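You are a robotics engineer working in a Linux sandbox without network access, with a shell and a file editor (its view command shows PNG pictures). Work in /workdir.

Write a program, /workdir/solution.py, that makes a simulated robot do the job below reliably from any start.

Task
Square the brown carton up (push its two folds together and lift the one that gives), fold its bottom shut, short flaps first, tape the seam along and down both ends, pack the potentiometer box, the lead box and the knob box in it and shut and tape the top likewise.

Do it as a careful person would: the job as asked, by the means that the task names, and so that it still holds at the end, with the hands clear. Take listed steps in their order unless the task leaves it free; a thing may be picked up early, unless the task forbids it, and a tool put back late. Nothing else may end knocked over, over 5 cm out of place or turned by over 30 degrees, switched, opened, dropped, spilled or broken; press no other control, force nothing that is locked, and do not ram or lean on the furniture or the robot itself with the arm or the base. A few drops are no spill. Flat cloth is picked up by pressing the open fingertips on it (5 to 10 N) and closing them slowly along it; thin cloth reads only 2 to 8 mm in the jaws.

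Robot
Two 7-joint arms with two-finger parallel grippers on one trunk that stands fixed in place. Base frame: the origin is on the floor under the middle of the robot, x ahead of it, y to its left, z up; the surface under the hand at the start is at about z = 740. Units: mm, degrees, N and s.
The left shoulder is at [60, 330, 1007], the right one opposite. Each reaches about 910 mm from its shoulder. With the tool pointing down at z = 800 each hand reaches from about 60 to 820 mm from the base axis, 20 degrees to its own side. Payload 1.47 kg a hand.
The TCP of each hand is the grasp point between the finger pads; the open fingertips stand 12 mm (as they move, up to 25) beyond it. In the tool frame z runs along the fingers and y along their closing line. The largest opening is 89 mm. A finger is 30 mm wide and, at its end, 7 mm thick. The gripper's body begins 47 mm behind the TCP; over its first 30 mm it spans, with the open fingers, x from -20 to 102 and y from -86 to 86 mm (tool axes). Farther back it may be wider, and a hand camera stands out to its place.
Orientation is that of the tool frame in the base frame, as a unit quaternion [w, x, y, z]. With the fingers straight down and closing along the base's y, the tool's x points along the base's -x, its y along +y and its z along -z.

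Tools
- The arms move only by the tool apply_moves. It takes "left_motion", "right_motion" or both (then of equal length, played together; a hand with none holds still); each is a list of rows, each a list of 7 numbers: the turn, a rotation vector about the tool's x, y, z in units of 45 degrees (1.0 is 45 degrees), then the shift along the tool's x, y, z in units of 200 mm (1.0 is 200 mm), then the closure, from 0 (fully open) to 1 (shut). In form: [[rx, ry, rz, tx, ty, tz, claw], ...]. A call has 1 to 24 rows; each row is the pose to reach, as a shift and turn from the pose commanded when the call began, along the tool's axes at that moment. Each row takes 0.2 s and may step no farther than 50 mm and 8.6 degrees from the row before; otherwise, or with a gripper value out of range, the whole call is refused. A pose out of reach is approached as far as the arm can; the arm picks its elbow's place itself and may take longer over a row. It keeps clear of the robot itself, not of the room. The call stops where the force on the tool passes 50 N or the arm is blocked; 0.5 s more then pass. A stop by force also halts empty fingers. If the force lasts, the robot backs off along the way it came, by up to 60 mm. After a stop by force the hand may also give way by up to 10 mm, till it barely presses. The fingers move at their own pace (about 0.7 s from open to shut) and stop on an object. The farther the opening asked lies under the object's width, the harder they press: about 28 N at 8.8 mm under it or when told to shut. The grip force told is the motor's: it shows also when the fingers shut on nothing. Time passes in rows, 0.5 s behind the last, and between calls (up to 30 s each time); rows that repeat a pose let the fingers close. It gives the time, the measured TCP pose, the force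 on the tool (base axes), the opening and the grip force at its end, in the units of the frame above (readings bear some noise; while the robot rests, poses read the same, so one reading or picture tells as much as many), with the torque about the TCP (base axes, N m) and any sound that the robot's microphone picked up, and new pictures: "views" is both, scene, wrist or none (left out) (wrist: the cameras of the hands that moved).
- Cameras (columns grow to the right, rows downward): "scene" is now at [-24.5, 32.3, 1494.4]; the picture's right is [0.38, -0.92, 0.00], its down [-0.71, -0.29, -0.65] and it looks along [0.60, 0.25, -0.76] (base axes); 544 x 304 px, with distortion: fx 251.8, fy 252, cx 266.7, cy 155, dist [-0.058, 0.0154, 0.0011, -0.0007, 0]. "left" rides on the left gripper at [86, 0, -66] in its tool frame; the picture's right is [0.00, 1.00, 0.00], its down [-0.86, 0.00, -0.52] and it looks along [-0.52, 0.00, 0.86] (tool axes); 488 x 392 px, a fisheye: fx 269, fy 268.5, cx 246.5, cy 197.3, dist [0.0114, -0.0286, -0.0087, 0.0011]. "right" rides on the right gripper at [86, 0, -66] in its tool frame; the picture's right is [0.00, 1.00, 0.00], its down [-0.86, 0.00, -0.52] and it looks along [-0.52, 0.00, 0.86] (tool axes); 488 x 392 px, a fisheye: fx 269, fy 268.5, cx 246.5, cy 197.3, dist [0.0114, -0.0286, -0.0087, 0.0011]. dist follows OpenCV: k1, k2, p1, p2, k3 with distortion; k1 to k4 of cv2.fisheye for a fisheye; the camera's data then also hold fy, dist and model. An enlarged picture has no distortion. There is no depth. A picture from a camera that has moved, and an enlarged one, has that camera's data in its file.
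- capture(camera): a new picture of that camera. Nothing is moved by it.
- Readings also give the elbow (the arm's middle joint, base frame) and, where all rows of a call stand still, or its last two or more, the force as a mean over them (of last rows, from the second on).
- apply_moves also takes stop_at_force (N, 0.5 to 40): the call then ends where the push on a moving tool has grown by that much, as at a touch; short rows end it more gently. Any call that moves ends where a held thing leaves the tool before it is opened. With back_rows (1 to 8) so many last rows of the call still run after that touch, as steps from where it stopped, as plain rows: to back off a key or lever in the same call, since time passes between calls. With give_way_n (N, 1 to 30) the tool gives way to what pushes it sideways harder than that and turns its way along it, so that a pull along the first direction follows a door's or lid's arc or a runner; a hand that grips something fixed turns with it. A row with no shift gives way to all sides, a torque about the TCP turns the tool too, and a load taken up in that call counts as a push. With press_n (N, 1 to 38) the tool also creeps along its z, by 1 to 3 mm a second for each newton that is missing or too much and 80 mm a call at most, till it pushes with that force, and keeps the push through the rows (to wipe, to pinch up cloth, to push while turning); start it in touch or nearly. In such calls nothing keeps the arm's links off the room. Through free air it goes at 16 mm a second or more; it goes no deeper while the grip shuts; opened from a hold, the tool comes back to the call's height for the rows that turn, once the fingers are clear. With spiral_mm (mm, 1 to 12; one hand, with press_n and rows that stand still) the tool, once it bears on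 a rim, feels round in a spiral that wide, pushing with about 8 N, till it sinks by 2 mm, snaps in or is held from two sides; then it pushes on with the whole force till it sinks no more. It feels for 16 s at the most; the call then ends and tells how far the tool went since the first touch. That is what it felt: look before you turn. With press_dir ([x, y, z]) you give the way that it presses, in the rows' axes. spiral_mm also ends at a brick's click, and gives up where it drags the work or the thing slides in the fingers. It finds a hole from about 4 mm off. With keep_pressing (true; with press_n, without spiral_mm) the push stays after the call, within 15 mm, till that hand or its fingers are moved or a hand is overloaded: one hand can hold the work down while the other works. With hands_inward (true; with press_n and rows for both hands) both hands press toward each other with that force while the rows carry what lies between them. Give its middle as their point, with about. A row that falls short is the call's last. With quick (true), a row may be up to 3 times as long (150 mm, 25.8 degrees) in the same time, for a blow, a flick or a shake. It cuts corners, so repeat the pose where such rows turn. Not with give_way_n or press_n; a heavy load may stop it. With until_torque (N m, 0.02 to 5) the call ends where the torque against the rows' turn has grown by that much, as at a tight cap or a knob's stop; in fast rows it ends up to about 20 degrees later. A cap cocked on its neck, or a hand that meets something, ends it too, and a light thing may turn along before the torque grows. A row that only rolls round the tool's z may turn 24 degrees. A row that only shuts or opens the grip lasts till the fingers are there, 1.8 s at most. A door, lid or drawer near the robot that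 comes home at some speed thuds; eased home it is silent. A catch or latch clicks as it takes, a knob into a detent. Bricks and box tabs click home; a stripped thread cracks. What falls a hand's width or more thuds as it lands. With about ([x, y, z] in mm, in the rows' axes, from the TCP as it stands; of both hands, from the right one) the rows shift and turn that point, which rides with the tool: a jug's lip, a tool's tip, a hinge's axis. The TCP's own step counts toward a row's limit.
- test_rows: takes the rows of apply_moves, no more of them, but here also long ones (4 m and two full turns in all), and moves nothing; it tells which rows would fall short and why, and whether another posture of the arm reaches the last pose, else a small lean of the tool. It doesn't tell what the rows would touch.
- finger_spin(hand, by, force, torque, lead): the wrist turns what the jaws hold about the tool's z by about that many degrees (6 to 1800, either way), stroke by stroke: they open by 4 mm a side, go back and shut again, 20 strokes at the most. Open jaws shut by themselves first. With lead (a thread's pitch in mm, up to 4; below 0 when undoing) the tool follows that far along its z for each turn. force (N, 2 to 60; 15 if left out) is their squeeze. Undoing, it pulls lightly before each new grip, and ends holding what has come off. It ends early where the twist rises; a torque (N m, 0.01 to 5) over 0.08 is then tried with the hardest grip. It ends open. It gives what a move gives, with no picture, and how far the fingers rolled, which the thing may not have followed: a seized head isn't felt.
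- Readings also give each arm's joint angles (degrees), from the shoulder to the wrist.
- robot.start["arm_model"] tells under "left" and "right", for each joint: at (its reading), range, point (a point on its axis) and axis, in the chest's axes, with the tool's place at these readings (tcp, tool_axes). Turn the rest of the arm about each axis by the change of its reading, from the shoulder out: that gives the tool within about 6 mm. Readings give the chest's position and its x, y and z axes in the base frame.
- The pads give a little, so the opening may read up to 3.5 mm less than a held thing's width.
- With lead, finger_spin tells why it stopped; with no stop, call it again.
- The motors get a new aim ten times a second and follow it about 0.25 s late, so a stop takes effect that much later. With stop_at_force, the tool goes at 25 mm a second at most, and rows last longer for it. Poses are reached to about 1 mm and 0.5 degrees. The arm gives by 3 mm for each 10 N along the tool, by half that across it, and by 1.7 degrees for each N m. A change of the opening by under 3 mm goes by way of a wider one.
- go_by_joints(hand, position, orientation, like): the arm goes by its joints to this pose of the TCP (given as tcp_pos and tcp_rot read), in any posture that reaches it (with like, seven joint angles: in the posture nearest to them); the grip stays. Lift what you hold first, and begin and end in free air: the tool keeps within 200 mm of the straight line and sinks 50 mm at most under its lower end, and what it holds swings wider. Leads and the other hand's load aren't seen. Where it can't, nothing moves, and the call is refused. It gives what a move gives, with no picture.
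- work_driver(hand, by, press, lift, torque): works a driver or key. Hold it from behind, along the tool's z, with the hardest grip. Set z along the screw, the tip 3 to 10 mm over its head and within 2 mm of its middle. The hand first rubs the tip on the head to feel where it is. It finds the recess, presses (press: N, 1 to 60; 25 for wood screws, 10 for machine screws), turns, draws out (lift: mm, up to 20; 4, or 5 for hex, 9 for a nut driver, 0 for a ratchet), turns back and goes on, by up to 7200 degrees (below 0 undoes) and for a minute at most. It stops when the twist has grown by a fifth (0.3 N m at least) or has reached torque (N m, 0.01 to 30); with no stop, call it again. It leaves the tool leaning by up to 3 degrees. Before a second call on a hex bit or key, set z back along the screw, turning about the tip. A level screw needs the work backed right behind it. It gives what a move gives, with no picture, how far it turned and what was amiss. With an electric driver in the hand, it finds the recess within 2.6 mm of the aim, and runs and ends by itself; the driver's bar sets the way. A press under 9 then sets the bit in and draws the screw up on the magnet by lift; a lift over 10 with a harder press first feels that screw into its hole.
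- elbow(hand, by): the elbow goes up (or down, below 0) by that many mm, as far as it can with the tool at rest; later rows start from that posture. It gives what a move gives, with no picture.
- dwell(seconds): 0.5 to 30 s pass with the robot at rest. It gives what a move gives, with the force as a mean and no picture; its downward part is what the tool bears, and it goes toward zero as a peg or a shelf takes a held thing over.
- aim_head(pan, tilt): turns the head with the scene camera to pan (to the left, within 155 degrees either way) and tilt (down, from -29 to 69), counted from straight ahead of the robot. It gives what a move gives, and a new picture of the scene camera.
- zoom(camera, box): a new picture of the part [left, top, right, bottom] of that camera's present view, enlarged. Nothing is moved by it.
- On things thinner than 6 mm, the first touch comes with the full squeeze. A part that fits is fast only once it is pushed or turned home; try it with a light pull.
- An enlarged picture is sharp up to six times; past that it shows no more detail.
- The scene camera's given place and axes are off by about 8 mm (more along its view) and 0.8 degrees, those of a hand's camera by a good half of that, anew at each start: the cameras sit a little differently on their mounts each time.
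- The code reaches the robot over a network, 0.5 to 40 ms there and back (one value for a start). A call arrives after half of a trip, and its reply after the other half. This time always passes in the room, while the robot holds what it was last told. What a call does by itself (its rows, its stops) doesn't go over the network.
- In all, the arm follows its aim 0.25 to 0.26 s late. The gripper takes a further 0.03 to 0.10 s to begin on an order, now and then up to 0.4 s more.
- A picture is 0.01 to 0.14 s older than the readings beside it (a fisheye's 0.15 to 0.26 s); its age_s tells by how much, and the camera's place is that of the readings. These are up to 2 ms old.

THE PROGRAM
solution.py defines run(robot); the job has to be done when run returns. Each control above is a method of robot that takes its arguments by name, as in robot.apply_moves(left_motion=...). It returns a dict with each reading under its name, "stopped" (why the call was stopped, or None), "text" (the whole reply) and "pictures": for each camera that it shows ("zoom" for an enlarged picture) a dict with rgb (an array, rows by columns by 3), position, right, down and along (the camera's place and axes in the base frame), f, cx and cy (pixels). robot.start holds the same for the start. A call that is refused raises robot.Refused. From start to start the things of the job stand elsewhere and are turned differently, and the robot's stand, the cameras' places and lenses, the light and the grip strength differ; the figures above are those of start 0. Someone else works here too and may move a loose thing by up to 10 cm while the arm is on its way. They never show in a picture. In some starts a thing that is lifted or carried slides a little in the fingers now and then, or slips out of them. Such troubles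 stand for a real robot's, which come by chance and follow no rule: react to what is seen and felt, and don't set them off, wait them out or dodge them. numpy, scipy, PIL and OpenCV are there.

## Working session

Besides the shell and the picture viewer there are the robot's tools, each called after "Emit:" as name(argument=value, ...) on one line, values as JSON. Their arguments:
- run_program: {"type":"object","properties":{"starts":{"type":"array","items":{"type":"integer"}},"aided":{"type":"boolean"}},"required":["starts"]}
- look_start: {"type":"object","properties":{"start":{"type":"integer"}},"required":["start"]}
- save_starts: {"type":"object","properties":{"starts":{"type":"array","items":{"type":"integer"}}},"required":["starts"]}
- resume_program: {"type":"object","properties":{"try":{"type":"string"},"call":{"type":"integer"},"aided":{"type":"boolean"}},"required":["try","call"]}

Start 0 reads:
clock: 0.0
left_tcp_pos: [314.6, 416.8, 974.6]
left_tcp_rot: [0.0, 0.0, 1.0, 0.0]
left_wrist_force: [-0.1, 0.8, -0.2]
left_wrist_torque: [0.0, -0.01, -0.02]
left_width: 88.7
left_gripper_force: 0.1
left_joint angles: [-49.8, -46.4, 24.9, 150.2, 18.5, 74.3, 142.7]
left_elbow: [-38.4, 180.2, 1241.9]
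right_tcp_pos: [462.4, -21.8, 988.2]
right_tcp_rot: [0.0, 0.0, 1.0, 0.0]
right_wrist_force: [-0.2, 0.5, 0.1]
right_wrist_torque: [-0.02, -0.04, 0.0]
right_width: 88.9
right_gripper_force: 0.1
right_joint angles: [20.5, 6.6, 17.9, 105.8, -2.2, 67.9, -140.9]
right_elbow: [133.2, -285.7, 1291.8]
chest position: [-0.0, -0.2, 1006.9]
chest axes: [[1.0, -0.0002, 0.0], [0.0002, 1.0, 0.0], [0.0, 0.0, 1.0]]
head pan, tilt: [22.6, 49.8]
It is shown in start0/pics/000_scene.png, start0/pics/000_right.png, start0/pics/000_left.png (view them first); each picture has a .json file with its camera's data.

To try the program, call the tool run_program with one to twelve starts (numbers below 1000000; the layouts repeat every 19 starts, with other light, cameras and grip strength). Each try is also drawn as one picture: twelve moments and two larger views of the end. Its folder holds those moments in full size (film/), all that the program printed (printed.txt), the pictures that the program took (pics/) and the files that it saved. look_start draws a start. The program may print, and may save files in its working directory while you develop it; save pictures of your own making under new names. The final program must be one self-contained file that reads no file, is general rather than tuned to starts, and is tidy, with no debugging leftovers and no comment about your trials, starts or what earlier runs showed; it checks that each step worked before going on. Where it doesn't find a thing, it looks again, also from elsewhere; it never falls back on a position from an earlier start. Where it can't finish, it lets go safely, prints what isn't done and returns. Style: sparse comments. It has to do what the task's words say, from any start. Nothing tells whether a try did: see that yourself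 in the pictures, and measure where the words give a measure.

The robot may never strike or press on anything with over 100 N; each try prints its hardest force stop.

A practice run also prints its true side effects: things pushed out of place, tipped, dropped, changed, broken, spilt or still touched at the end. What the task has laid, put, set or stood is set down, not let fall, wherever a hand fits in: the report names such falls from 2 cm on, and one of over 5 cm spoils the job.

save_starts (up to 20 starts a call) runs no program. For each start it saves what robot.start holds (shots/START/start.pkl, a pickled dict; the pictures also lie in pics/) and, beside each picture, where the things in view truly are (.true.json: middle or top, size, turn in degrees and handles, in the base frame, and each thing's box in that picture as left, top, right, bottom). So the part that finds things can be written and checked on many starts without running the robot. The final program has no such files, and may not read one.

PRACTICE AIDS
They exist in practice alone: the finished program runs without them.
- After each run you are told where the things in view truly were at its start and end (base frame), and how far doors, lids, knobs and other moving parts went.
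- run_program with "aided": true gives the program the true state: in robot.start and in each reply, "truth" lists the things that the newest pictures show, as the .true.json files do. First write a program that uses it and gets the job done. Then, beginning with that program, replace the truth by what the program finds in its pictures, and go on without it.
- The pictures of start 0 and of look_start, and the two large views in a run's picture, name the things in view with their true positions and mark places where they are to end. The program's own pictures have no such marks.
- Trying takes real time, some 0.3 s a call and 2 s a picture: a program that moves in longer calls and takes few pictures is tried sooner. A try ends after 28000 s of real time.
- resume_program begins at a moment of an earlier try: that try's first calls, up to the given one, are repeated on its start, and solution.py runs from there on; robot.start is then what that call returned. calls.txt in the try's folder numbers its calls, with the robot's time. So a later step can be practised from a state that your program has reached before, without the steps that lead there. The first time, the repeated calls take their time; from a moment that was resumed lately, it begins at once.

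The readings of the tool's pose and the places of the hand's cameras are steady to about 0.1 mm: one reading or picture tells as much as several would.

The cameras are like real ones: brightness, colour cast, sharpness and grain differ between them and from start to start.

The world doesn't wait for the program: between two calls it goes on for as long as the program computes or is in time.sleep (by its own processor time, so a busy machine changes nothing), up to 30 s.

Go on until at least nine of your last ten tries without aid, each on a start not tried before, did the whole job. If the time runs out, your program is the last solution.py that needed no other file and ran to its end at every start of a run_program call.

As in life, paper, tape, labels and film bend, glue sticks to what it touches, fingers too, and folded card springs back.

```bash
cd /workdir; ls -laR . | head -50; cat start0/pics/*.json; nproc; free -g; python3 -V; pip list 2>/dev/null
```

```text
.:
total 16
drwxr-xr-x  4 agent agent 4096 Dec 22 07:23 .
drwxr-xr-x 22 root  root  4096 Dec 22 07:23 ..
drwxr-xr-x  2 agent agent 4096 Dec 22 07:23 pics
drwxr-xr-x  3 agent agent 4096 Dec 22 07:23 start0

./pics:
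total 8
drwxr-xr-x 2 agent agent 4096 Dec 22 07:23 .
drwxr-xr-x 4 agent agent 4096 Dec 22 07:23 ..

./start0:
total 12
drwxr-xr-x 3 agent agent 4096 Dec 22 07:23 .
drwxr-xr-x 4 agent agent 4096 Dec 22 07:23 ..
drwxr-xr-x 2 agent agent 4096 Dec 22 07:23 pics

./start0/pics:
total 724
drwxr-xr-x 2 agent agent   4096 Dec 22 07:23 .
drwxr-xr-x 3 agent agent   4096 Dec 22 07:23 ..
-rw-r--r-- 1 agent agent    270 Jan  1  1970 000_left.json
-rw-r--r-- 1 agent agent 240480 Jan  1  1970 000_left.png
-rw-r--r-- 1 agent agent    272 Jan  1  1970 000_right.json
-rw-r--r-- 1 agent agent 247834 Jan  1  1970 000_right.png
-rw-r--r-- 1 agent agent    273 Jan  1  1970 000_scene.json
-rw-r--r-- 1 agent agent 226263 Jan  1  1970 000_scene.png
{"position": [227.5, 416.3, 1040.6], "right": [0.002, 1.0, 0.0003], "down": [0.8563, -0.0018, 0.5166], "along": [0.5166, -0.0007, -0.8563], "f": 269.0, "cx": 246.5, "cy": 197.3, "fy": 268.5, "dist": [0.0114, -0.0286, -0.0087, 0.0011], "model": "fisheye", "age_s": 0.205}{"position": [375.0, -22.4, 1053.6], "right": [0.0015, 1.0, -0.0001], "down": [0.8557, -0.0012, 0.5174], "along": [0.5174, -0.0008, -0.8557], "f": 269.0, "cx": 246.5, "cy": 197.3, "fy": 268.5, "dist": [0.0114, -0.0286, -0.0087, 0.0011], "model": "fisheye", "age_s": 0.202}{"position": [-24.5, 32.3, 1494.4], "right": [0.3839, -0.9234, 0.0], "down": [-0.7053, -0.2932, -0.6454], "along": [0.5959, 0.2477, -0.7639], "f": 251.8, "cx": 266.7, "cy": 155.0, "fy": 252.0, "dist": [-0.058, 0.0154, 0.0011, -0.0007, 0], "model": "radial", "age_s": 0.094}2
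               total        used        free      shared  buff/cache   available
Mem:               3           0           3           0           0           3
Swap:              0           0           0
Python 3.13.15
```

View /workdir/start0/pics/000_scene.png

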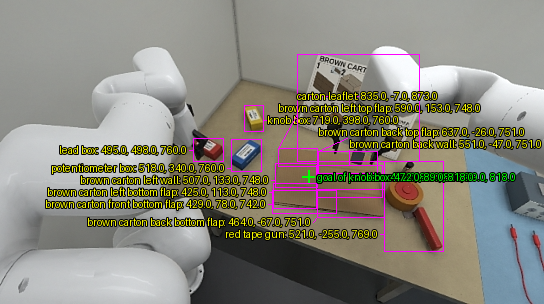

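View /workdir/start0/pics/000_right.png

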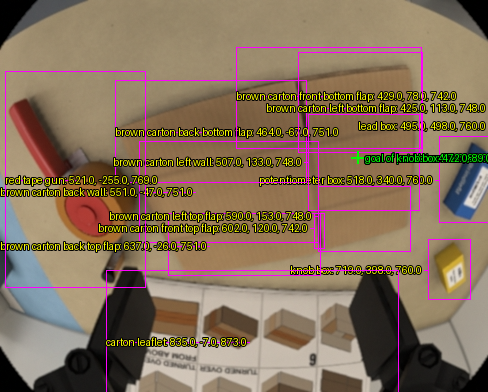

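View /workdir/start0/pics/000_left.png

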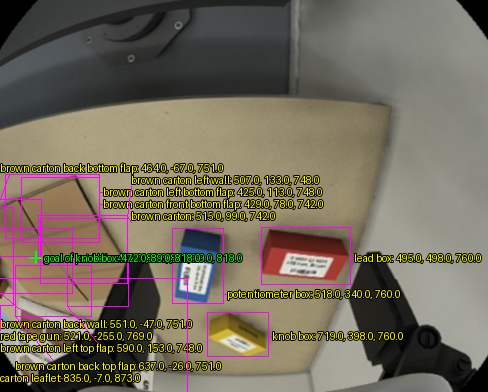

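Emit:
save_starts(starts=[0,1,2,3,4,5,6,7,8,9,10,11,12,13,14,15,16,17,18])

```text
shots/0: start.pkl, pics/000_scene.true.json, pics/000_right.true.json, pics/000_left.true.json
shots/1: start.pkl, pics/000_scene.true.json, pics/000_right.true.json, pics/000_left.true.json
shots/2: start.pkl, pics/000_scene.true.json, pics/000_right.true.json, pics/000_left.true.json
shots/3: start.pkl, pics/000_scene.true.json, pics/000_right.true.json, pics/000_left.true.json
shots/4: start.pkl, pics/000_scene.true.json, pics/000_right.true.json, pics/000_left.true.json
shots/5: start.pkl, pics/000_scene.true.json, pics/000_right.true.json, pics/000_left.true.json
shots/6: start.pkl, pics/000_scene.true.json, pics/000_right.true.json, pics/000_left.true.json
shots/7: start.pkl, pics/000_scene.true.json, pics/000_right.true.json, pics/000_left.true.json
shots/8: start.pkl, pics/000_scene.true.json, pics/000_right.true.json, pics/000_left.true.json
shots/9: start.pkl, pics/000_scene.true.json, pics/000_right.true.json, pics/000_left.true.json
shots/10: start.pkl, pics/000_scene.true.json, pics/000_right.true.json, pics/000_left.true.json
shots/11: start.pkl, pics/000_scene.true.json, pics/000_right.true.json, pics/000_left.true.json
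shots/12: start.pkl, pics/000_scene.true.json, pics/000_right.true.json, pics/000_left.true.json
shots/13: start.pkl, pics/000_scene.true.json, pics/000_right.true.json, pics/000_left.true.json
shots/14: start.pkl, pics/000_scene.true.json, pics/000_right.true.json, pics/000_left.true.json
shots/15: start.pkl, pics/000_scene.true.json, pics/000_right.true.json, pics/000_left.true.json
shots/16: start.pkl, pics/000_scene.true.json, pics/000_right.true.json, pics/000_left.true.json
shots/17: start.pkl, pics/000_scene.true.json, pics/000_right.true.json, pics/000_left.true.json
shots/18: start.pkl, pics/000_scene.true.json, pics/000_right.true.json, pics/000_left.true.json
```

```bash
cd /workdir; ls shots/0 shots/0/pics; python3 -c "
import json
for c in ['scene','right','left']:
    d=json.load(open(f'shots/0/pics/000_{c}.true.json'))
    print(c,type(d))
    for t in (d if isinstance(d,list) else d.items()): print('  ',t)
import pickle
s=pickle.load(open('shots/0/start.pkl','rb'))
for k,v in s.items():
    if k!='pictures': print(k,':',v)
for k,v in s['pictures'].items(): print(k,{a:(b if a!='rgb' else b.shape) for a,b in v.items()})
"; python3 -c "import numpy,scipy,cv2,PIL;print(numpy.__version__,scipy.__version__,cv2.__version__,PIL.__version__)"; python3 -c "import matplotlib"; python3 -c "import mujoco"
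```

```text
shots/0:
pics
start.pkl

shots/0/pics:
000_left.json
000_left.png
000_left.true.json
000_right.json
000_right.png
000_right.true.json
000_scene.json
000_scene.png
000_scene.true.json
scene <class 'dict'>
   ('time_s', 0.0)
   ('things', [{'name': 'brown carton', 'centre': [515.0, 99.0, 742.0], 'size': [220.0, 101.0, 4.0], 'yaw': -76.0, 'tilt': 0, 'foot_top_z': [740.0, 743.0]}, {'name': 'potentiometer box', 'centre': [518.0, 340.0, 760.0], 'size': [115.0, 52.0, 40.0], 'yaw': -14.0, 'tilt': 0, 'foot_top_z': [740.0, 780.0], 'box': [231, 139, 261, 171]}, {'name': 'brown carton inside', 'top': [472.0, 89.0, 818.0], 'size': [208.0, 138.0], 'yaw': -76.0}, {'name': 'lead box', 'centre': [495.0, 498.0, 760.0], 'size': [115.0, 52.0, 40.0], 'yaw': 79.0, 'tilt': 0, 'foot_top_z': [740.0, 780.0], 'box': [193, 138, 223, 161]}, {'name': 'knob box', 'centre': [719.0, 398.0, 760.0], 'size': [115.0, 52.0, 40.0], 'yaw': -140.0, 'tilt': 0, 'foot_top_z': [740.0, 780.0], 'box': [244, 105, 263, 131]}, {'name': 'brown carton back bottom flap', 'centre': [464.0, -67.0, 751.0], 'handles': [[444.0, -109.0, 751.0]], 'moves': 'turns', 'axis': [0.23, -0.97, 0.0], 'pivot': [501.0, -59.0, 751.0], 'now': 0.0, 'shut_open': [90.0, 0.0], 'box': [317, 189, 384, 217]}, {'name': 'brown carton back wall', 'centre': [551.0, -47.0, 751.0], 'moves': 'turns', 'axis': [-0.97, -0.23, 0.0], 'pivot': [576.0, -154.0, 749.0], 'now': 178.0, 'shut_open': [90.0, 0.0], 'box': [316, 165, 382, 197]}, {'name': 'brown carton front bottom flap', 'centre': [429.0, 78.0, 742.0], 'handles': [[392.0, 106.0, 742.0]], 'moves': 'turns', 'axis': [-0.23, 0.97, 0.0], 'pivot': [466.0, 87.0, 742.0], 'now': 0.0, 'shut_open': [90.0, 0.0], 'box': [272, 190, 336, 213]}, {'name': 'brown carton left bottom flap', 'centre': [425.0, 113.0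, 748.0], 'handles': [[401.0, 83.0, 749.0]], 'moves': 'turns', 'axis': [0.23, -0.97, 0.03], 'pivot': [462.0, 122.0, 748.0], 'now': 0.0, 'shut_open': [90.0, 0.0], 'box': [273, 183, 316, 208]}, {'name': 'brown carton left wall', 'centre': [507.0, 133.0, 748.0], 'moves': 'turns', 'axis': [-0.97, -0.23, 0.0], 'pivot': [525.0, 60.0, 749.0], 'now': 2.0, 'shut_open': [90.0, 0.0], 'box': [275, 163, 317, 187]}, {'name': 'brown carton back top flap', 'centre': [637.0, -26.0, 751.0], 'handles': [[666.0, -19.0, 751.0]], 'moves': 'turns', 'axis': [-0.23, 0.97, 0.0], 'pivot': [600.0, -35.0, 751.0], 'now': 0.0, 'shut_open': [90.0, 0.0], 'box': [318, 151, 377, 173]}, {'name': 'brown carton front top flap', 'centre': [602.0, 120.0, 742.0], 'handles': [[631.0, 127.0, 742.0]], 'moves': 'turns', 'axis': [0.23, -0.97, 0.0], 'pivot': [565.0, 111.0, 742.0], 'now': 0.0, 'shut_open': [90.0, 0.0]}, {'name': 'red tape gun', 'centre': [521.0, -255.0, 769.0], 'size': [307.0, 125.0, 58.0], 'yaw': 25.0, 'tilt': 0, 'foot_top_z': [740.0, 798.0], 'handles': [[444.0, -311.0, 769.0]], 'box': [384, 161, 443, 251]}, {'name': 'brown carton left top flap', 'centre': [590.0, 153.0, 748.0], 'handles': [[619.0, 160.0, 748.0]], 'moves': 'turns', 'axis': [-0.23, 0.97, -0.03], 'pivot': [553.0, 144.0, 748.0], 'now': 0.0, 'shut_open': [90.0, 0.0], 'box': [278, 148, 317, 166]}, {'name': 'carton leaflet', 'centre': [835.0, -7.0, 873.0], 'size': [420.0, 193.0, 265.0], 'yaw': -97.0, 'tilt': 0, 'foot_top_z': [740.0, 1005.0], 'box': [297, 54, 419, 161]}])
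right <class 'dict'>
   ('time_s', 0.0)
   ('things', [{'name': 'brown carton', 'centre': [515.0, 99.0, 742.0], 'size': [220.0, 101.0, 4.0], 'yaw': -76.0, 'tilt': 0, 'foot_top_z': [740.0, 743.0]}, {'name': 'potentiometer box', 'centre': [518.0, 340.0, 760.0], 'size': [115.0, 52.0, 40.0], 'yaw': -14.0, 'tilt': 0, 'foot_top_z': [740.0, 780.0], 'box': [439, 136, 500, 222]}, {'name': 'brown carton inside', 'top': [472.0, 89.0, 818.0], 'size': [208.0, 138.0], 'yaw': -76.0}, {'name': 'lead box', 'centre': [495.0, 498.0, 760.0], 'size': [115.0, 52.0, 40.0], 'yaw': 79.0, 'tilt': 0, 'foot_top_z': [740.0, 780.0], 'box': [493, 148, 533, 196]}, {'name': 'knob box', 'centre': [719.0, 398.0, 760.0], 'size': [115.0, 52.0, 40.0], 'yaw': -140.0, 'tilt': 0, 'foot_top_z': [740.0, 780.0], 'box': [428, 239, 470, 299]}, {'name': 'brown carton back bottom flap', 'centre': [464.0, -67.0, 751.0], 'handles': [[444.0, -109.0, 751.0]], 'moves': 'turns', 'axis': [0.23, -0.97, 0.0], 'pivot': [501.0, -59.0, 751.0], 'now': 0.0, 'shut_open': [90.0, 0.0], 'box': [115, 80, 306, 182]}, {'name': 'brown carton back wall', 'centre': [551.0, -47.0, 751.0], 'moves': 'turns', 'axis': [-0.97, -0.23, 0.0], 'pivot': [576.0, -154.0, 749.0], 'now': 178.0, 'shut_open': [90.0, 0.0], 'box': [139, 141, 318, 242]}, {'name': 'brown carton front bottom flap', 'centre': [429.0, 78.0, 742.0], 'handles': [[392.0, 106.0, 742.0]], 'moves': 'turns', 'axis': [-0.23, 0.97, 0.0], 'pivot': [466.0, 87.0, 742.0], 'now': 0.0, 'shut_open': [90.0, 0.0], 'box': [236, 47, 421, 148]}, {'name': 'brown carton left bottom flap', 'centre': [425.0, 113.0, 748.0], 'handles': [[401.0, 83.0, 749.0]], 'moves': 'turns', 'axis': [0.23, -0.97, 0.03], 'pivot': [462.0, 122.0, 748.0], 'now': 0.0, 'shut_open': [90.0, 0.0], 'box': [298, 52, 422, 152]}, {'name':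 'brown carton left wall', 'centre': [507.0, 133.0, 748.0], 'moves': 'turns', 'axis': [-0.97, -0.23, 0.0], 'pivot': [525.0, 60.0, 749.0], 'now': 2.0, 'shut_open': [90.0, 0.0], 'box': [308, 114, 419, 210]}, {'name': 'brown carton back top flap', 'centre': [637.0, -26.0, 751.0], 'handles': [[666.0, -19.0, 751.0]], 'moves': 'turns', 'axis': [-0.23, 0.97, 0.0], 'pivot': [600.0, -35.0, 751.0], 'now': 0.0, 'shut_open': [90.0, 0.0], 'box': [168, 213, 320, 275]}, {'name': 'brown carton front top flap', 'centre': [602.0, 120.0, 742.0], 'handles': [[631.0, 127.0, 742.0]], 'moves': 'turns', 'axis': [0.23, -0.97, 0.0], 'pivot': [565.0, 111.0, 742.0], 'now': 0.0, 'shut_open': [90.0, 0.0], 'box': [314, 213, 324, 248]}, {'name': 'red tape gun', 'centre': [521.0, -255.0, 769.0], 'size': [307.0, 125.0, 58.0], 'yaw': 25.0, 'tilt': 0, 'foot_top_z': [740.0, 798.0], 'handles': [[444.0, -311.0, 769.0]], 'box': [5, 71, 145, 287]}, {'name': 'brown carton left top flap', 'centre': [590.0, 153.0, 748.0], 'handles': [[619.0, 160.0, 748.0]], 'moves': 'turns', 'axis': [-0.23, 0.97, -0.03], 'pivot': [553.0, 144.0, 748.0], 'now': 0.0, 'shut_open': [90.0, 0.0], 'box': [318, 186, 410, 251]}, {'name': 'carton leaflet', 'centre': [835.0, -7.0, 873.0], 'size': [420.0, 193.0, 265.0], 'yaw': -97.0, 'tilt': 0, 'foot_top_z': [740.0, 1005.0], 'box': [106, 270, 398, 411]}])
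left <class 'dict'>
   ('time_s', 0.0)
   ('things', [{'name': 'brown carton', 'centre': [515.0, 99.0, 742.0], 'size': [220.0, 101.0, 4.0], 'yaw': -76.0, 'tilt': 0, 'foot_top_z': [740.0, 743.0], 'box': [38, 215, 127, 262]}, {'name': 'potentiometer box', 'centre': [518.0, 340.0, 760.0], 'size': [115.0, 52.0, 40.0], 'yaw': -14.0, 'tilt': 0, 'foot_top_z': [740.0, 780.0], 'box': [172, 228, 223, 303]}, {'name': 'brown carton inside', 'top': [472.0, 89.0, 818.0], 'size': [208.0, 138.0], 'yaw': -76.0}, {'name': 'lead box', 'centre': [495.0, 498.0, 760.0], 'size': [115.0, 52.0, 40.0], 'yaw': 79.0, 'tilt': 0, 'foot_top_z': [740.0, 780.0], 'box': [261, 227, 350, 284]}, {'name': 'knob box', 'centre': [719.0, 398.0, 760.0], 'size': [115.0, 52.0, 40.0], 'yaw': -140.0, 'tilt': 0, 'foot_top_z': [740.0, 780.0], 'box': [207, 312, 268, 356]}, {'name': 'brown carton back bottom flap', 'centre': [464.0, -67.0, 751.0], 'handles': [[444.0, -109.0, 751.0]], 'moves': 'turns', 'axis': [0.23, -0.97, 0.0], 'pivot': [501.0, -59.0, 751.0], 'now': 0.0, 'shut_open': [90.0, 0.0], 'box': [-23, 199, 41, 256]}, {'name': 'brown carton back wall', 'centre': [551.0, -47.0, 751.0], 'moves': 'turns', 'axis': [-0.97, -0.23, 0.0], 'pivot': [576.0, -154.0, 749.0], 'now': 178.0, 'shut_open': [90.0, 0.0], 'box': [-9, 228, 72, 293]}, {'name': 'brown carton front bottom flap', 'centre': [429.0, 78.0, 742.0], 'handles': [[392.0, 106.0, 742.0]], 'moves': 'turns', 'axis': [-0.23, 0.97, 0.0], 'pivot': [466.0, 87.0, 742.0], 'now': 0.0, 'shut_open': [90.0, 0.0], 'box': [5, 174, 99, 238]}, {'name': 'brown carton left bottom flap', 'centre': [425.0, 113.0, 748.0], 'handles': [[401.0, 83.0, 749.0]], 'moves': 'turns', 'axis': [0.23, -0.97, 0.03], 'pivot': [462.0, 122.0, 748.0], 'now': 0.0, 'shut_open': [90.0, 0.0], 'box': [21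, 177, 99, 242]}, {'name': 'brown carton left wall', 'centre': [507.0, 133.0, 748.0], 'moves': 'turns', 'axis': [-0.97, -0.23, 0.0], 'pivot': [525.0, 60.0, 749.0], 'now': 2.0, 'shut_open': [90.0, 0.0], 'box': [40, 218, 127, 283]}, {'name': 'brown carton back top flap', 'centre': [637.0, -26.0, 751.0], 'handles': [[666.0, -19.0, 751.0]], 'moves': 'turns', 'axis': [-0.23, 0.97, 0.0], 'pivot': [600.0, -35.0, 751.0], 'now': 0.0, 'shut_open': [90.0, 0.0], 'box': [15, 265, 91, 316]}, {'name': 'brown carton front top flap', 'centre': [602.0, 120.0, 742.0], 'handles': [[631.0, 127.0, 742.0]], 'moves': 'turns', 'axis': [0.23, -0.97, 0.0], 'pivot': [565.0, 111.0, 742.0], 'now': 0.0, 'shut_open': [90.0, 0.0]}, {'name': 'red tape gun', 'centre': [521.0, -255.0, 769.0], 'size': [307.0, 125.0, 58.0], 'yaw': 25.0, 'tilt': 0, 'foot_top_z': [740.0, 798.0], 'handles': [[444.0, -311.0, 769.0]], 'box': [-44, 207, 13, 305]}, {'name': 'brown carton left top flap', 'centre': [590.0, 153.0, 748.0], 'handles': [[619.0, 160.0, 748.0]], 'moves': 'turns', 'axis': [-0.23, 0.97, -0.03], 'pivot': [553.0, 144.0, 748.0], 'now': 0.0, 'shut_open': [90.0, 0.0], 'box': [67, 260, 128, 306]}, {'name': 'carton leaflet', 'centre': [835.0, -7.0, 873.0], 'size': [420.0, 193.0, 265.0], 'yaw': -97.0, 'tilt': 0, 'foot_top_z': [740.0, 1005.0], 'box': [-22, 278, 187, 453]}])
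stopped : None
text : clock: 0.0
left_tcp_pos: [314.6, 416.8, 974.6]
left_tcp_rot: [0.0, 0.0, 1.0, 0.0]
left_wrist_force: [-0.1, 0.8, -0.2]
left_wrist_torque: [0.0, -0.01, -0.02]
left_width: 88.7
left_gripper_force: 0.1
left_joint angles: [-49.8, -46.4, 24.9, 150.2, 18.5, 74.3, 142.7]
left_elbow: [-38.4, 180.2, 1241.9]
right_tcp_pos: [462.4, -21.8, 988.2]
right_tcp_rot: [0.0, 0.0, 1.0, 0.0]
right_wrist_force: [-0.2, 0.5, 0.1]
right_wrist_torque: [-0.02, -0.04, 0.0]
right_width: 88.9
right_gripper_force: 0.1
right_joint angles: [20.5, 6.6, 17.9, 105.8, -2.2, 67.9, -140.9]
right_elbow: [133.2, -285.7, 1291.8]
chest position: [-0.0, -0.2, 1006.9]
chest axes: [[1.0, -0.0002, 0.0], [0.0002, 1.0, 0.0], [0.0, 0.0, 1.0]]
head pan, tilt: [22.6, 49.8]
clock : 0.0
left_tcp_pos : [314.6, 416.8, 974.6]
left_tcp_rot : [0.0, 0.0, 1.0, 0.0]
left_wrist_force : [-0.1, 0.8, -0.2]
left_wrist_torque : [0.0, -0.01, -0.02]
left_width : 88.7
left_gripper_force : 0.1
left_joint angles : [-49.8, -46.4, 24.9, 150.2, 18.5, 74.3, 142.7]
left_elbow : [-38.4, 180.2, 1241.9]
right_tcp_pos : [462.4, -21.8, 988.2]
right_tcp_rot : [0.0, 0.0, 1.0, 0.0]
right_wrist_force : [-0.2, 0.5, 0.1]
right_wrist_torque : [-0.02, -0.04, 0.0]
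right_width : 88.9
right_gripper_force : 0.1
right_joint angles : [20.5, 6.6, 17.9, 105.8, -2.2, 67.9, -140.9]
right_elbow : [133.2, -285.7, 1291.8]
chest position : [-0.0, -0.2, 1006.9]
chest axes : [[1.0, -0.0002, 0.0], [0.0002, 1.0, 0.0], [0.0, 0.0, 1.0]]
head pan, tilt : [22.6, 49.8]
arm_model : {'left': {'at': [-49.82, -46.45, 24.9, 150.16, 18.47, 74.33, 142.73], 'range': [[-175.0, 175.0], [-116.0, 118.0], [-175.0, 175.0], [-3.0, 181.0], [-175.0, 175.0], [-95.0, 178.0], [-175.0, 175.0]], 'point': [[60.0, 330.0, 0.0], [60.0, 330.0, 0.0], [-77.0, 167.7, 201.9], [-38.9, 178.6, 236.4], [254.2, 370.6, 214.5], [254.2, 370.6, 214.5], [314.7, 416.6, 117.5]], 'axis': [[0.0, 0.0, -1.0], [-0.7641, 0.6451, 0.0], [0.4676, 0.5538, -0.689], [-0.5059, 0.8068, 0.3052], [-0.7663, -0.5828, 0.2706], [-0.6053, 0.796, 0.0002], [0.0005, 0.0001, 1.0]], 'slides': [False, False, False, False, False, False, False], 'tcp': [314.6, 416.6, -32.3], 'tool_axes': [[-1.0, 0.0004, 0.0005], [0.0004, 1.0, -0.0001], [-0.0005, -0.0001, -1.0]]}, 'right': {'at': [20.47, 6.61, 17.91, 105.83, -2.21, 67.89, -140.89], 'range': [[-175.0, 175.0], [-116.0, 118.0], [-175.0, 175.0], [-3.0, 181.0], [-175.0, 175.0], [-95.0, 178.0], [-175.0, 175.0]], 'point': [[60.0, -330.0, 0.0], [60.0, -330.0, 0.0], [91.6, -318.2, 291.0], [132.5, -285.7, 285.3], [403.2, -69.6, 228.1], [403.2, -69.6, 228.1], [462.2, -21.6, 131.1]], 'axis': [[0.0, 0.0, 1.0], [-0.3497, 0.9369, 0.0], [0.1079, 0.0403, 0.9933], [-0.6189, 0.7846, 0.0354], [0.719, 0.5842, -0.3764], [-0.6307, 0.776, -0.0004], [0.0002, -0.0003, -1.0]], 'slides': [False, False, False, False, False, False, False], 'tcp': [462.3, -21.7, -18.7], 'tool_axes': [[-1.0, 0.0002, -0.0002], [0.0002, 1.0, -0.0003], [0.0002, -0.0003, -1.0]]}}
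scene {'position': array([ -24.5,   32.3, 1494.4]), 'right': array([ 0.3839, -0.9234,  0.    ]), 'down': array([-0.7053, -0.2932, -0.6454]), 'along': array([ 0.5959,  0.2477, -0.7639]), 'f': 251.8, 'cx': 266.7, 'cy': 155.0, 'fy': 252.0, 'dist': array([-0.058 ,  0.0154,  0.0011, -0.0007,  0.    ]), 'model': 'radial', 'age_s': 0.094, 'rgb': (304, 544, 3)}
right {'position': array([ 375. ,  -22.4, 1053.6]), 'right': array([ 1.5e-03,  1.0e+00, -1.0e-04]), 'down': array([ 0.8557, -0.0012,  0.5174]), 'along': array([ 5.174e-01, -8.000e-04, -8.557e-01]), 'f': 269.0, 'cx': 246.5, 'cy': 197.3, 'fy': 268.5, 'dist': array([ 0.0114, -0.0286, -0.0087,  0.0011]), 'model': 'fisheye', 'age_s': 0.202, 'rgb': (392, 488, 3)}
left {'position': array([ 227.5,  416.3, 1040.6]), 'right': array([2.e-03, 1.e+00, 3.e-04]), 'down': array([ 0.8563, -0.0018,  0.5166]), 'along': array([ 5.166e-01, -7.000e-04, -8.563e-01]), 'f': 269.0, 'cx': 246.5, 'cy': 197.3, 'fy': 268.5, 'dist': array([ 0.0114, -0.0286, -0.0087,  0.0011]), 'model': 'fisheye', 'age_s': 0.205, 'rgb': (392, 488, 3)}
2.3.5 1.16.1 4.12.0 12.3.0Traceback (most recent call last):
  File "<string>", line 1, in <module>
    import matplotlib
ModuleNotFoundError: No module named 'matplotlib'
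```

```bash
cd /workdir; python3 -c "import mujoco; print(mujoco.__version__)"; python3 - <<'E'
import json,pickle
for s in range(19):
    d=json.load(open(f'shots/{s}/pics/000_scene.true.json'))['things']
    seen={}
    for c in ['scene','right','left']:
        for t in json.load(open(f'shots/{s}/pics/000_{c}.true.json'))['things']: seen[t['name']]=t
    st=pickle.load(open(f'shots/{s}/start.pkl','rb'))
    print('---',s,st['left_tcp_pos'],st['right_tcp_pos'],st['head pan, tilt'],st['chest position'],st['pictures']['scene']['position'])
    for n,t in seen.items():
        if 'moves' in t: 
            if 'wall' in n: print('   ',n,t['centre'],t['now'])
            continue
        print('   ',n,t.get('centre',t.get('top')),t['size'],t['yaw'],t.get('foot_top_z'),t.get('handles',''))
E
```

```text
3.10.0
--- 0 [314.6, 416.8, 974.6] [462.4, -21.8, 988.2] [22.6, 49.8] [-0.0, -0.2, 1006.9] [ -24.5   32.3 1494.4]
    brown carton [515.0, 99.0, 742.0] [220.0, 101.0, 4.0] -76.0 [740.0, 743.0] 
    potentiometer box [518.0, 340.0, 760.0] [115.0, 52.0, 40.0] -14.0 [740.0, 780.0] 
    brown carton inside [472.0, 89.0, 818.0] [208.0, 138.0] -76.0 None 
    lead box [495.0, 498.0, 760.0] [115.0, 52.0, 40.0] 79.0 [740.0, 780.0] 
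    knob box [719.0, 398.0, 760.0] [115.0, 52.0, 40.0] -140.0 [740.0, 780.0] 
    brown carton back wall [551.0, -47.0, 751.0] 178.0
    brown carton left wall [507.0, 133.0, 748.0] 2.0
    red tape gun [521.0, -255.0, 769.0] [307.0, 125.0, 58.0] 25.0 [740.0, 798.0] [[444.0, -311.0, 769.0]]
    carton leaflet [835.0, -7.0, 873.0] [420.0, 193.0, 265.0] -97.0 [740.0, 1005.0] 
--- 1 [450.7, 305.1, 1034.0] [462.4, -18.4, 979.7] [20.7, 52.5] [0.1, -0.0, 1007.0] [ -26.2   28.6 1490.5]
    potentiometer box [474.0, 269.0, 760.0] [115.0, 52.0, 40.0] -62.0 [740.0, 780.0] 
    brown carton inside [489.0, 66.0, 818.0] [208.0, 138.0] -101.0 None 
    lead box [701.0, 204.0, 760.0] [115.0, 52.0, 40.0] -17.0 [740.0, 780.0] 
    knob box [679.0, 357.0, 760.0] [115.0, 52.0, 40.0] -95.0 [740.0, 780.0] 
    brown carton back wall [505.0, -90.0, 751.0] 178.0
    brown carton left wall [539.0, 92.0, 748.0] 2.0
    red tape gun [547.0, -374.0, 769.0] [307.0, 125.0, 58.0] 10.0 [740.0, 798.0] [[458.0, -407.0, 769.0]]
--- 2 [386.0, 486.0, 975.5] [389.6, 40.9, 1071.6] [24.3, 51.5] [-0.1, 0.1, 1007.1] [ -27.1   33.8 1492. ]
    brown carton [488.0, 153.0, 742.0] [220.0, 101.0, 4.0] -86.0 [740.0, 743.0] 
    potentiometer box [382.0, 337.0, 760.0] [115.0, 52.0, 40.0] 104.0 [740.0, 780.0] 
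    brown carton inside [444.0, 150.0, 818.0] [208.0, 138.0] -86.0 None 
    lead box [595.0, 304.0, 760.0] [115.0, 52.0, 40.0] -1.0 [740.0, 780.0] 
    knob box [603.0, 405.0, 760.0] [115.0, 52.0, 40.0] 16.0 [740.0, 780.0] 
    brown carton back wall [498.0, 4.0, 751.0] 178.0
    brown carton left wall [486.0, 188.0, 748.0] 2.0
--- 3 [447.5, 349.5, 1018.6] [462.9, 4.4, 1003.0] [10.6, 56.1] [-0.3, 0.1, 1007.0] [ -26.5   14.1 1485.6]
    brown carton [418.0, 37.0, 742.0] [220.0, 101.0, 4.0] -90.0 [740.0, 743.0] 
    potentiometer box [280.0, 212.0, 760.0] [115.0, 52.0, 40.0] 80.0 [740.0, 780.0] 
    brown carton inside [373.0, 37.0, 818.0] [208.0, 138.0] -90.0 None 
    lead box [473.0, 255.0, 760.0] [115.0, 52.0, 40.0] 47.0 [740.0, 780.0] 
    knob box [639.0, 287.0, 760.0] [115.0, 52.0, 40.0] -114.0 [740.0, 780.0] 
    brown carton left wall [418.0, 73.0, 748.0] 2.0
    brown carton back wall [418.0, -112.0, 751.0] 178.0
    carton leaflet [797.0, -38.0, 873.0] [420.0, 193.0, 265.0] -90.0 [740.0, 1005.0] 
    red tape gun [447.0, -374.0, 769.0] [307.0, 125.0, 58.0] 10.0 [740.0, 798.0] [[358.0, -407.0, 769.0]]
--- 4 [344.1, 463.4, 973.7] [454.0, 89.2, 1045.8] [35.6, 54.3] [0.1, 0.1, 1007.0] [ -37.8   45.9 1488. ]
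    brown carton [427.0, 153.0, 742.0] [220.0, 101.0, 4.0] -94.0 [740.0, 743.0] 
    potentiometer box [356.0, 445.0, 760.0] [115.0, 52.0, 40.0] -150.0 [740.0, 780.0] 
    brown carton inside [382.0, 156.0, 818.0] [208.0, 138.0] -94.0 None 
    lead box [499.0, 401.0, 760.0] [115.0, 52.0, 40.0] 47.0 [740.0, 780.0] 
    knob box [619.0, 473.0, 760.0] [115.0, 52.0, 40.0] -107.0 [740.0, 780.0] 
    brown carton back wall [415.0, 4.0, 751.0] 178.0
    brown carton left wall [430.0, 188.0, 748.0] 2.0
    red tape gun [509.0, -178.0, 769.0] [307.0, 125.0, 58.0] -2.0 [740.0, 798.0] [[415.0, -193.0, 769.0]]
    carton leaflet [817.0, -50.0, 873.0] [420.0, 193.0, 265.0] -98.0 [740.0, 1005.0] 
--- 5 [383.6, 371.5, 1081.6] [457.5, -69.7, 1030.1] [16.4, 54.2] [-0.0, -0.1, 1007.0] [ -26.1   22.4 1488.2]
    potentiometer box [399.0, 385.0, 760.0] [115.0, 52.0, 40.0] -99.0 [740.0, 780.0] 
    brown carton inside [513.0, 53.0, 818.0] [208.0, 138.0] -108.0 None 
    lead box [393.0, 209.0, 760.0] [115.0, 52.0, 40.0] 16.0 [740.0, 780.0] 
    knob box [561.0, 241.0, 760.0] [115.0, 52.0, 40.0] -44.0 [740.0, 780.0] 
    brown carton back wall [508.0, -103.0, 751.0] 178.0
    brown carton left wall [567.0, 72.0, 748.0] 2.0
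    red tape gun [487.0, -413.0, 769.0] [307.0, 125.0, 58.0] 10.0 [740.0, 798.0] [[398.0, -447.0, 769.0]]
    carton leaflet [841.0, -24.0, 873.0] [420.0, 193.0, 265.0] -85.0 [740.0, 1005.0] 
--- 6 [402.6, 351.2, 1073.9] [389.9, -38.2, 1053.5] [19.0, 53.8] [-0.1, -0.0, 1006.9] [ -26.8   25.9 1488.7]
    brown carton [475.0, 9.0, 742.0] [220.0, 101.0, 4.0] -77.0 [740.0, 743.0] 
    potentiometer box [450.0, 393.0, 760.0] [115.0, 52.0, 40.0] 82.0 [740.0, 780.0] 
    brown carton inside [432.0, -1.0, 818.0] [208.0, 138.0] -77.0 None 
    lead box [447.0, 210.0, 760.0] [115.0, 52.0, 40.0] 81.0 [740.0, 780.0] 
    knob box [641.0, 286.0, 760.0] [115.0, 52.0, 40.0] 20.0 [740.0, 780.0] 
    brown carton left wall [467.0, 43.0, 748.0] 2.0
    brown carton back wall [510.0, -136.0, 751.0] 178.0
--- 7 [286.9, 363.1, 1044.1] [533.6, -22.4, 1024.6] [17.7, 56.1] [0.1, -0.2, 1006.8] [ -28.8   23.3 1485.6]
    brown carton [387.0, 84.0, 742.0] [220.0, 101.0, 4.0] -53.0 [740.0, 743.0] 
    potentiometer box [322.0, 373.0, 760.0] [115.0, 52.0, 40.0] 36.0 [740.0, 780.0] 
    brown carton inside [352.0, 57.0, 818.0] [208.0, 138.0] -53.0 None 
    lead box [499.0, 290.0, 760.0] [115.0, 52.0, 40.0] 115.0 [740.0, 780.0] 
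    knob box [621.0, 297.0, 760.0] [115.0, 52.0, 40.0] -51.0 [740.0, 780.0] 
    brown carton back wall [478.0, -35.0, 751.0] 178.0
    carton leaflet [762.0, -34.0, 873.0] [420.0, 193.0, 265.0] -106.0 [740.0, 1005.0] 
    brown carton left wall [366.0, 112.0, 748.0] 2.0
--- 8 [304.3, 348.7, 996.8] [461.4, 36.7, 988.4] [25.0, 57.2] [0.1, 0.2, 1007.1] [ -33.5   31.9 1484.1]
    brown carton [392.0, 52.0, 742.0] [220.0, 101.0, 4.0] -72.0 [740.0, 743.0] 
    potentiometer box [388.0, 383.0, 760.0] [115.0, 52.0, 40.0] 42.0 [740.0, 780.0] 
    brown carton inside [349.0, 38.0, 818.0] [208.0, 138.0] -72.0 None 
    lead box [534.0, 306.0, 760.0] [115.0, 52.0, 40.0] -93.0 [740.0, 780.0] 
    knob box [662.0, 289.0, 760.0] [115.0, 52.0, 40.0] -143.0 [740.0, 780.0] 
    brown carton left wall [381.0, 85.0, 748.0] 2.0
    brown carton back wall [437.0, -91.0, 751.0] 178.0
    carton leaflet [816.0, -5.0, 873.0] [420.0, 193.0, 265.0] -81.0 [740.0, 1005.0] 
    red tape gun [505.0, -340.0, 769.0] [307.0, 125.0, 58.0] -9.0 [740.0, 798.0] [[410.0, -341.0, 769.0]]
--- 9 [532.4, 385.0, 979.9] [456.9, -73.7, 1021.6] [11.8, 49.1] [-0.1, 0.2, 1006.9] [ -19.1   17.4 1495.4]
    brown carton [593.0, 0.0, 742.0] [220.0, 101.0, 4.0] -87.0 [740.0, 743.0] 
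    potentiometer box [491.0, 197.0, 760.0] [115.0, 52.0, 40.0] -95.0 [740.0, 780.0] 
    brown carton inside [548.0, -2.0, 818.0] [208.0, 138.0] -87.0 None 
    lead box [598.0, 328.0, 760.0] [115.0, 52.0, 40.0] -76.0 [740.0, 780.0] 
    knob box [718.0, 244.0, 760.0] [115.0, 52.0, 40.0] -130.0 [740.0, 780.0] 
    brown carton back wall [600.0, -150.0, 751.0] 178.0
    brown carton left wall [591.0, 35.0, 748.0] 2.0
    red tape gun [591.0, -337.0, 769.0] [307.0, 125.0, 58.0] 24.0 [740.0, 798.0] [[512.0, -391.0, 769.0]]
--- 10 [401.0, 356.7, 1059.4] [449.8, -109.3, 992.8] [11.4, 49.6] [-0.1, -0.1, 1007.0] [ -19.5   16.7 1494.7]
    brown carton [618.0, 37.0, 742.0] [220.0, 101.0, 4.0] -90.0 [740.0, 743.0] 
    potentiometer box [498.0, 227.0, 760.0] [115.0, 52.0, 40.0] -33.0 [740.0, 780.0] 
    brown carton inside [573.0, 37.0, 818.0] [208.0, 138.0] -90.0 None 
    lead box [629.0, 357.0, 760.0] [115.0, 52.0, 40.0] -179.0 [740.0, 780.0] 
    knob box [728.0, 223.0, 760.0] [115.0, 52.0, 40.0] -123.0 [740.0, 780.0] 
    brown carton back wall [618.0, -112.0, 751.0] 178.0
    brown carton left wall [618.0, 73.0, 748.0] 2.0
    red tape gun [647.0, -374.0, 769.0] [307.0, 125.0, 58.0] 10.0 [740.0, 798.0] [[558.0, -407.0, 769.0]]
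--- 11 [381.0, 347.1, 1082.6] [458.0, -66.7, 1021.3] [17.3, 52.7] [-0.1, 0.0, 1006.9] [ -24.9   24.  1490.2]
    potentiometer box [377.0, 364.0, 760.0] [115.0, 52.0, 40.0] 142.0 [740.0, 780.0] 
    brown carton inside [468.0, 68.0, 818.0] [208.0, 138.0] -120.0 None 
    lead box [531.0, 295.0, 760.0] [115.0, 52.0, 40.0] -89.0 [740.0, 780.0] 
    knob box [639.0, 256.0, 760.0] [115.0, 52.0, 40.0] 141.0 [740.0, 780.0] 
    brown carton back wall [431.0, -84.0, 751.0] 178.0
    brown carton left wall [524.0, 75.0, 748.0] 2.0
    carton leaflet [808.0, -40.0, 873.0] [420.0, 193.0, 265.0] -99.0 [740.0, 1005.0] 
    red tape gun [571.0, -369.0, 769.0] [307.0, 125.0, 58.0] 0.0 [740.0, 798.0] [[477.0, -386.0, 769.0]]
--- 12 [400.0, 500.5, 1048.5] [492.0, -3.7, 1045.1] [32.9, 48.2] [-0.1, 0.1, 1007.0] [ -30.1   46.5 1496.8]
    brown carton [571.0, 145.0, 742.0] [220.0, 101.0, 4.0] -91.0 [740.0, 743.0] 
    potentiometer box [525.0, 340.0, 760.0] [115.0, 52.0, 40.0] -23.0 [740.0, 780.0] 
    brown carton inside [526.0, 146.0, 818.0] [208.0, 138.0] -91.0 None 
    lead box [640.0, 471.0, 760.0] [115.0, 52.0, 40.0] -4.0 [740.0, 780.0] 
    knob box [768.0, 386.0, 760.0] [115.0, 52.0, 40.0] -93.0 [740.0, 780.0] 
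    brown carton back wall [569.0, -5.0, 751.0] 178.0
    brown carton left wall [571.0, 180.0, 748.0] 2.0
    red tape gun [537.0, -296.0, 769.0] [307.0, 125.0, 58.0] 36.0 [740.0, 798.0] [[472.0, -365.0, 769.0]]
    carton leaflet [878.0, 49.0, 873.0] [420.0, 193.0, 265.0] -97.0 [740.0, 1005.0] 
--- 13 [420.6, 388.5, 975.2] [462.6, -9.9, 1035.8] [11.8, 56.2] [-0.1, 0.1, 1006.9] [ -22.    16.6 1477.7]
    brown carton [524.0, 53.0, 742.0] [220.0, 101.0, 4.0] -126.0 [740.0, 743.0] 
    potentiometer box [292.0, 242.0, 760.0] [115.0, 52.0, 40.0] 92.0 [740.0, 780.0] 
    brown carton inside [488.0, 79.0, 818.0] [208.0, 138.0] -126.0 None 
    lead box [411.0, 292.0, 760.0] [115.0, 52.0, 40.0] 129.0 [740.0, 780.0] 
    knob box [561.0, 295.0, 760.0] [115.0, 52.0, 40.0] 147.0 [740.0, 780.0] 
    brown carton back wall [437.0, -69.0, 751.0] 178.0
    brown carton left wall [544.0, 81.0, 748.0] 2.0
    carton leaflet [795.0, -32.0, 873.0] [420.0, 193.0, 265.0] -96.0 [740.0, 1005.0] 
    red tape gun [429.0, -372.0, 769.0] [307.0, 125.0, 58.0] 22.0 [740.0, 798.0] [[349.0, -424.0, 769.0]]
--- 14 [407.6, 494.6, 1057.8] [460.9, 43.2, 1045.0] [29.9, 55.2] [-0.1, 0.0, 1006.9] [ -34.6   38.8 1486.7]
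    brown carton [382.0, 128.0, 742.0] [220.0, 101.0, 4.0] -98.0 [740.0, 743.0] 
    potentiometer box [325.0, 390.0, 760.0] [115.0, 52.0, 40.0] 173.0 [740.0, 780.0] 
    brown carton inside [338.0, 134.0, 818.0] [208.0, 138.0] -98.0 None 
    lead box [537.0, 288.0, 760.0] [115.0, 52.0, 40.0] -113.0 [740.0, 780.0] 
    knob box [616.0, 444.0, 760.0] [115.0, 52.0, 40.0] 120.0 [740.0, 780.0] 
    brown carton back wall [361.0, -21.0, 751.0] 178.0
    brown carton left wall [387.0, 163.0, 748.0] 2.0
    carton leaflet [779.0, 100.0, 873.0] [420.0, 193.0, 265.0] -99.0 [740.0, 1005.0] 
--- 15 [398.8, 374.4, 1082.8] [460.9, -42.1, 1006.3] [9.4, 53.0] [0.1, 0.1, 1006.8] [ -22.7   13.2 1489.9]
    brown carton [442.0, -21.0, 742.0] [220.0, 101.0, 4.0] -106.0 [740.0, 743.0] 
    potentiometer box [440.0, 246.0, 760.0] [115.0, 52.0, 40.0] 152.0 [740.0, 780.0] 
    brown carton inside [399.0, -9.0, 818.0] [208.0, 138.0] -106.0 None 
    lead box [659.0, 374.0, 760.0] [115.0, 52.0, 40.0] 166.0 [740.0, 780.0] 
    knob box [675.0, 253.0, 760.0] [115.0, 52.0, 40.0] 17.0 [740.0, 780.0] 
    brown carton left wall [452.0, 12.0, 748.0] 2.0
    brown carton back wall [400.0, -165.0, 751.0] 178.0
    carton leaflet [825.0, -30.0, 873.0] [420.0, 193.0, 265.0] -78.0 [740.0, 1005.0] 
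    red tape gun [527.0, -421.0, 769.0] [307.0, 125.0, 58.0] 20.0 [740.0, 798.0] [[444.0, -469.0, 769.0]]
--- 16 [446.4, 293.0, 1033.7] [513.9, -19.9, 1032.5] [18.1, 51.6] [-0.1, -0.0, 1007.1] [ -24.    25.5 1491.8]
    brown carton [554.0, -17.0, 742.0] [220.0, 101.0, 4.0] -75.0 [740.0, 743.0] 
    potentiometer box [438.0, 361.0, 760.0] [115.0, 52.0, 40.0] 174.0 [740.0, 780.0] 
    brown carton inside [511.0, -29.0, 818.0] [208.0, 138.0] -75.0 None 
    lead box [489.0, 243.0, 760.0] [115.0, 52.0, 40.0] -81.0 [740.0, 780.0] 
    knob box [660.0, 322.0, 760.0] [115.0, 52.0, 40.0] -27.0 [740.0, 780.0] 
    brown carton left wall [545.0, 17.0, 748.0] 2.0
    brown carton back wall [593.0, -162.0, 751.0] 178.0
--- 17 [391.5, 456.4, 1081.8] [462.7, -11.6, 1046.8] [13.7, 54.0] [-0.2, -0.0, 1007.0] [ -25.    18.7 1488.3]
    brown carton [468.0, 87.0, 742.0] [220.0, 101.0, 4.0] -90.0 [740.0, 743.0] 
    potentiometer box [353.0, 400.0, 760.0] [115.0, 52.0, 40.0] 176.0 [740.0, 780.0] 
    brown carton inside [423.0, 87.0, 818.0] [208.0, 138.0] -90.0 None 
    lead box [492.0, 354.0, 760.0] [115.0, 52.0, 40.0] 102.0 [740.0, 780.0] 
    knob box [649.0, 271.0, 760.0] [115.0, 52.0, 40.0] 50.0 [740.0, 780.0] 
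    brown carton back wall [468.0, -62.0, 751.0] 178.0
    brown carton left wall [468.0, 123.0, 748.0] 2.0
    red tape gun [497.0, -324.0, 769.0] [307.0, 125.0, 58.0] 10.0 [740.0, 798.0] [[408.0, -357.0, 769.0]]
    carton leaflet [847.0, 13.0, 873.0] [420.0, 193.0, 265.0] -90.0 [740.0, 1005.0] 
--- 18 [344.6, 309.0, 997.5] [460.7, -45.2, 1016.5] [9.9, 46.9] [-0.1, 0.0, 1007.2] [ -16.3   14.9 1498.8]
    brown carton [576.0, 62.0, 742.0] [220.0, 101.0, 4.0] -87.0 [740.0, 743.0] 
    potentiometer box [616.0, 397.0, 760.0] [115.0, 52.0, 40.0] 94.0 [740.0, 780.0] 
    brown carton inside [531.0, 60.0, 818.0] [208.0, 138.0] -87.0 None 
    lead box [715.0, 262.0, 760.0] [115.0, 52.0, 40.0] 34.0 [740.0, 780.0] 
    knob box [782.0, 390.0, 760.0] [115.0, 52.0, 40.0] -137.0 [740.0, 780.0] 
    brown carton back wall [583.0, -88.0, 751.0] 178.0
    brown carton left wall [574.0, 97.0, 748.0] 2.0
```

```bash
cd /workdir; python3 - <<'E'
from PIL import Image
W,H=544,304
for k,rng in enumerate([range(0,9),range(9,19)]):
    im=Image.new('RGB',(W*3,H*4))
    for i,s in enumerate(rng):
        im.paste(Image.open(f'shots/{s}/pics/000_scene.png'),((i%3)*W,(i//3)*H))
    im.save(f'/tmp/m{k}.png')
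E
```

```text
(no output)
```

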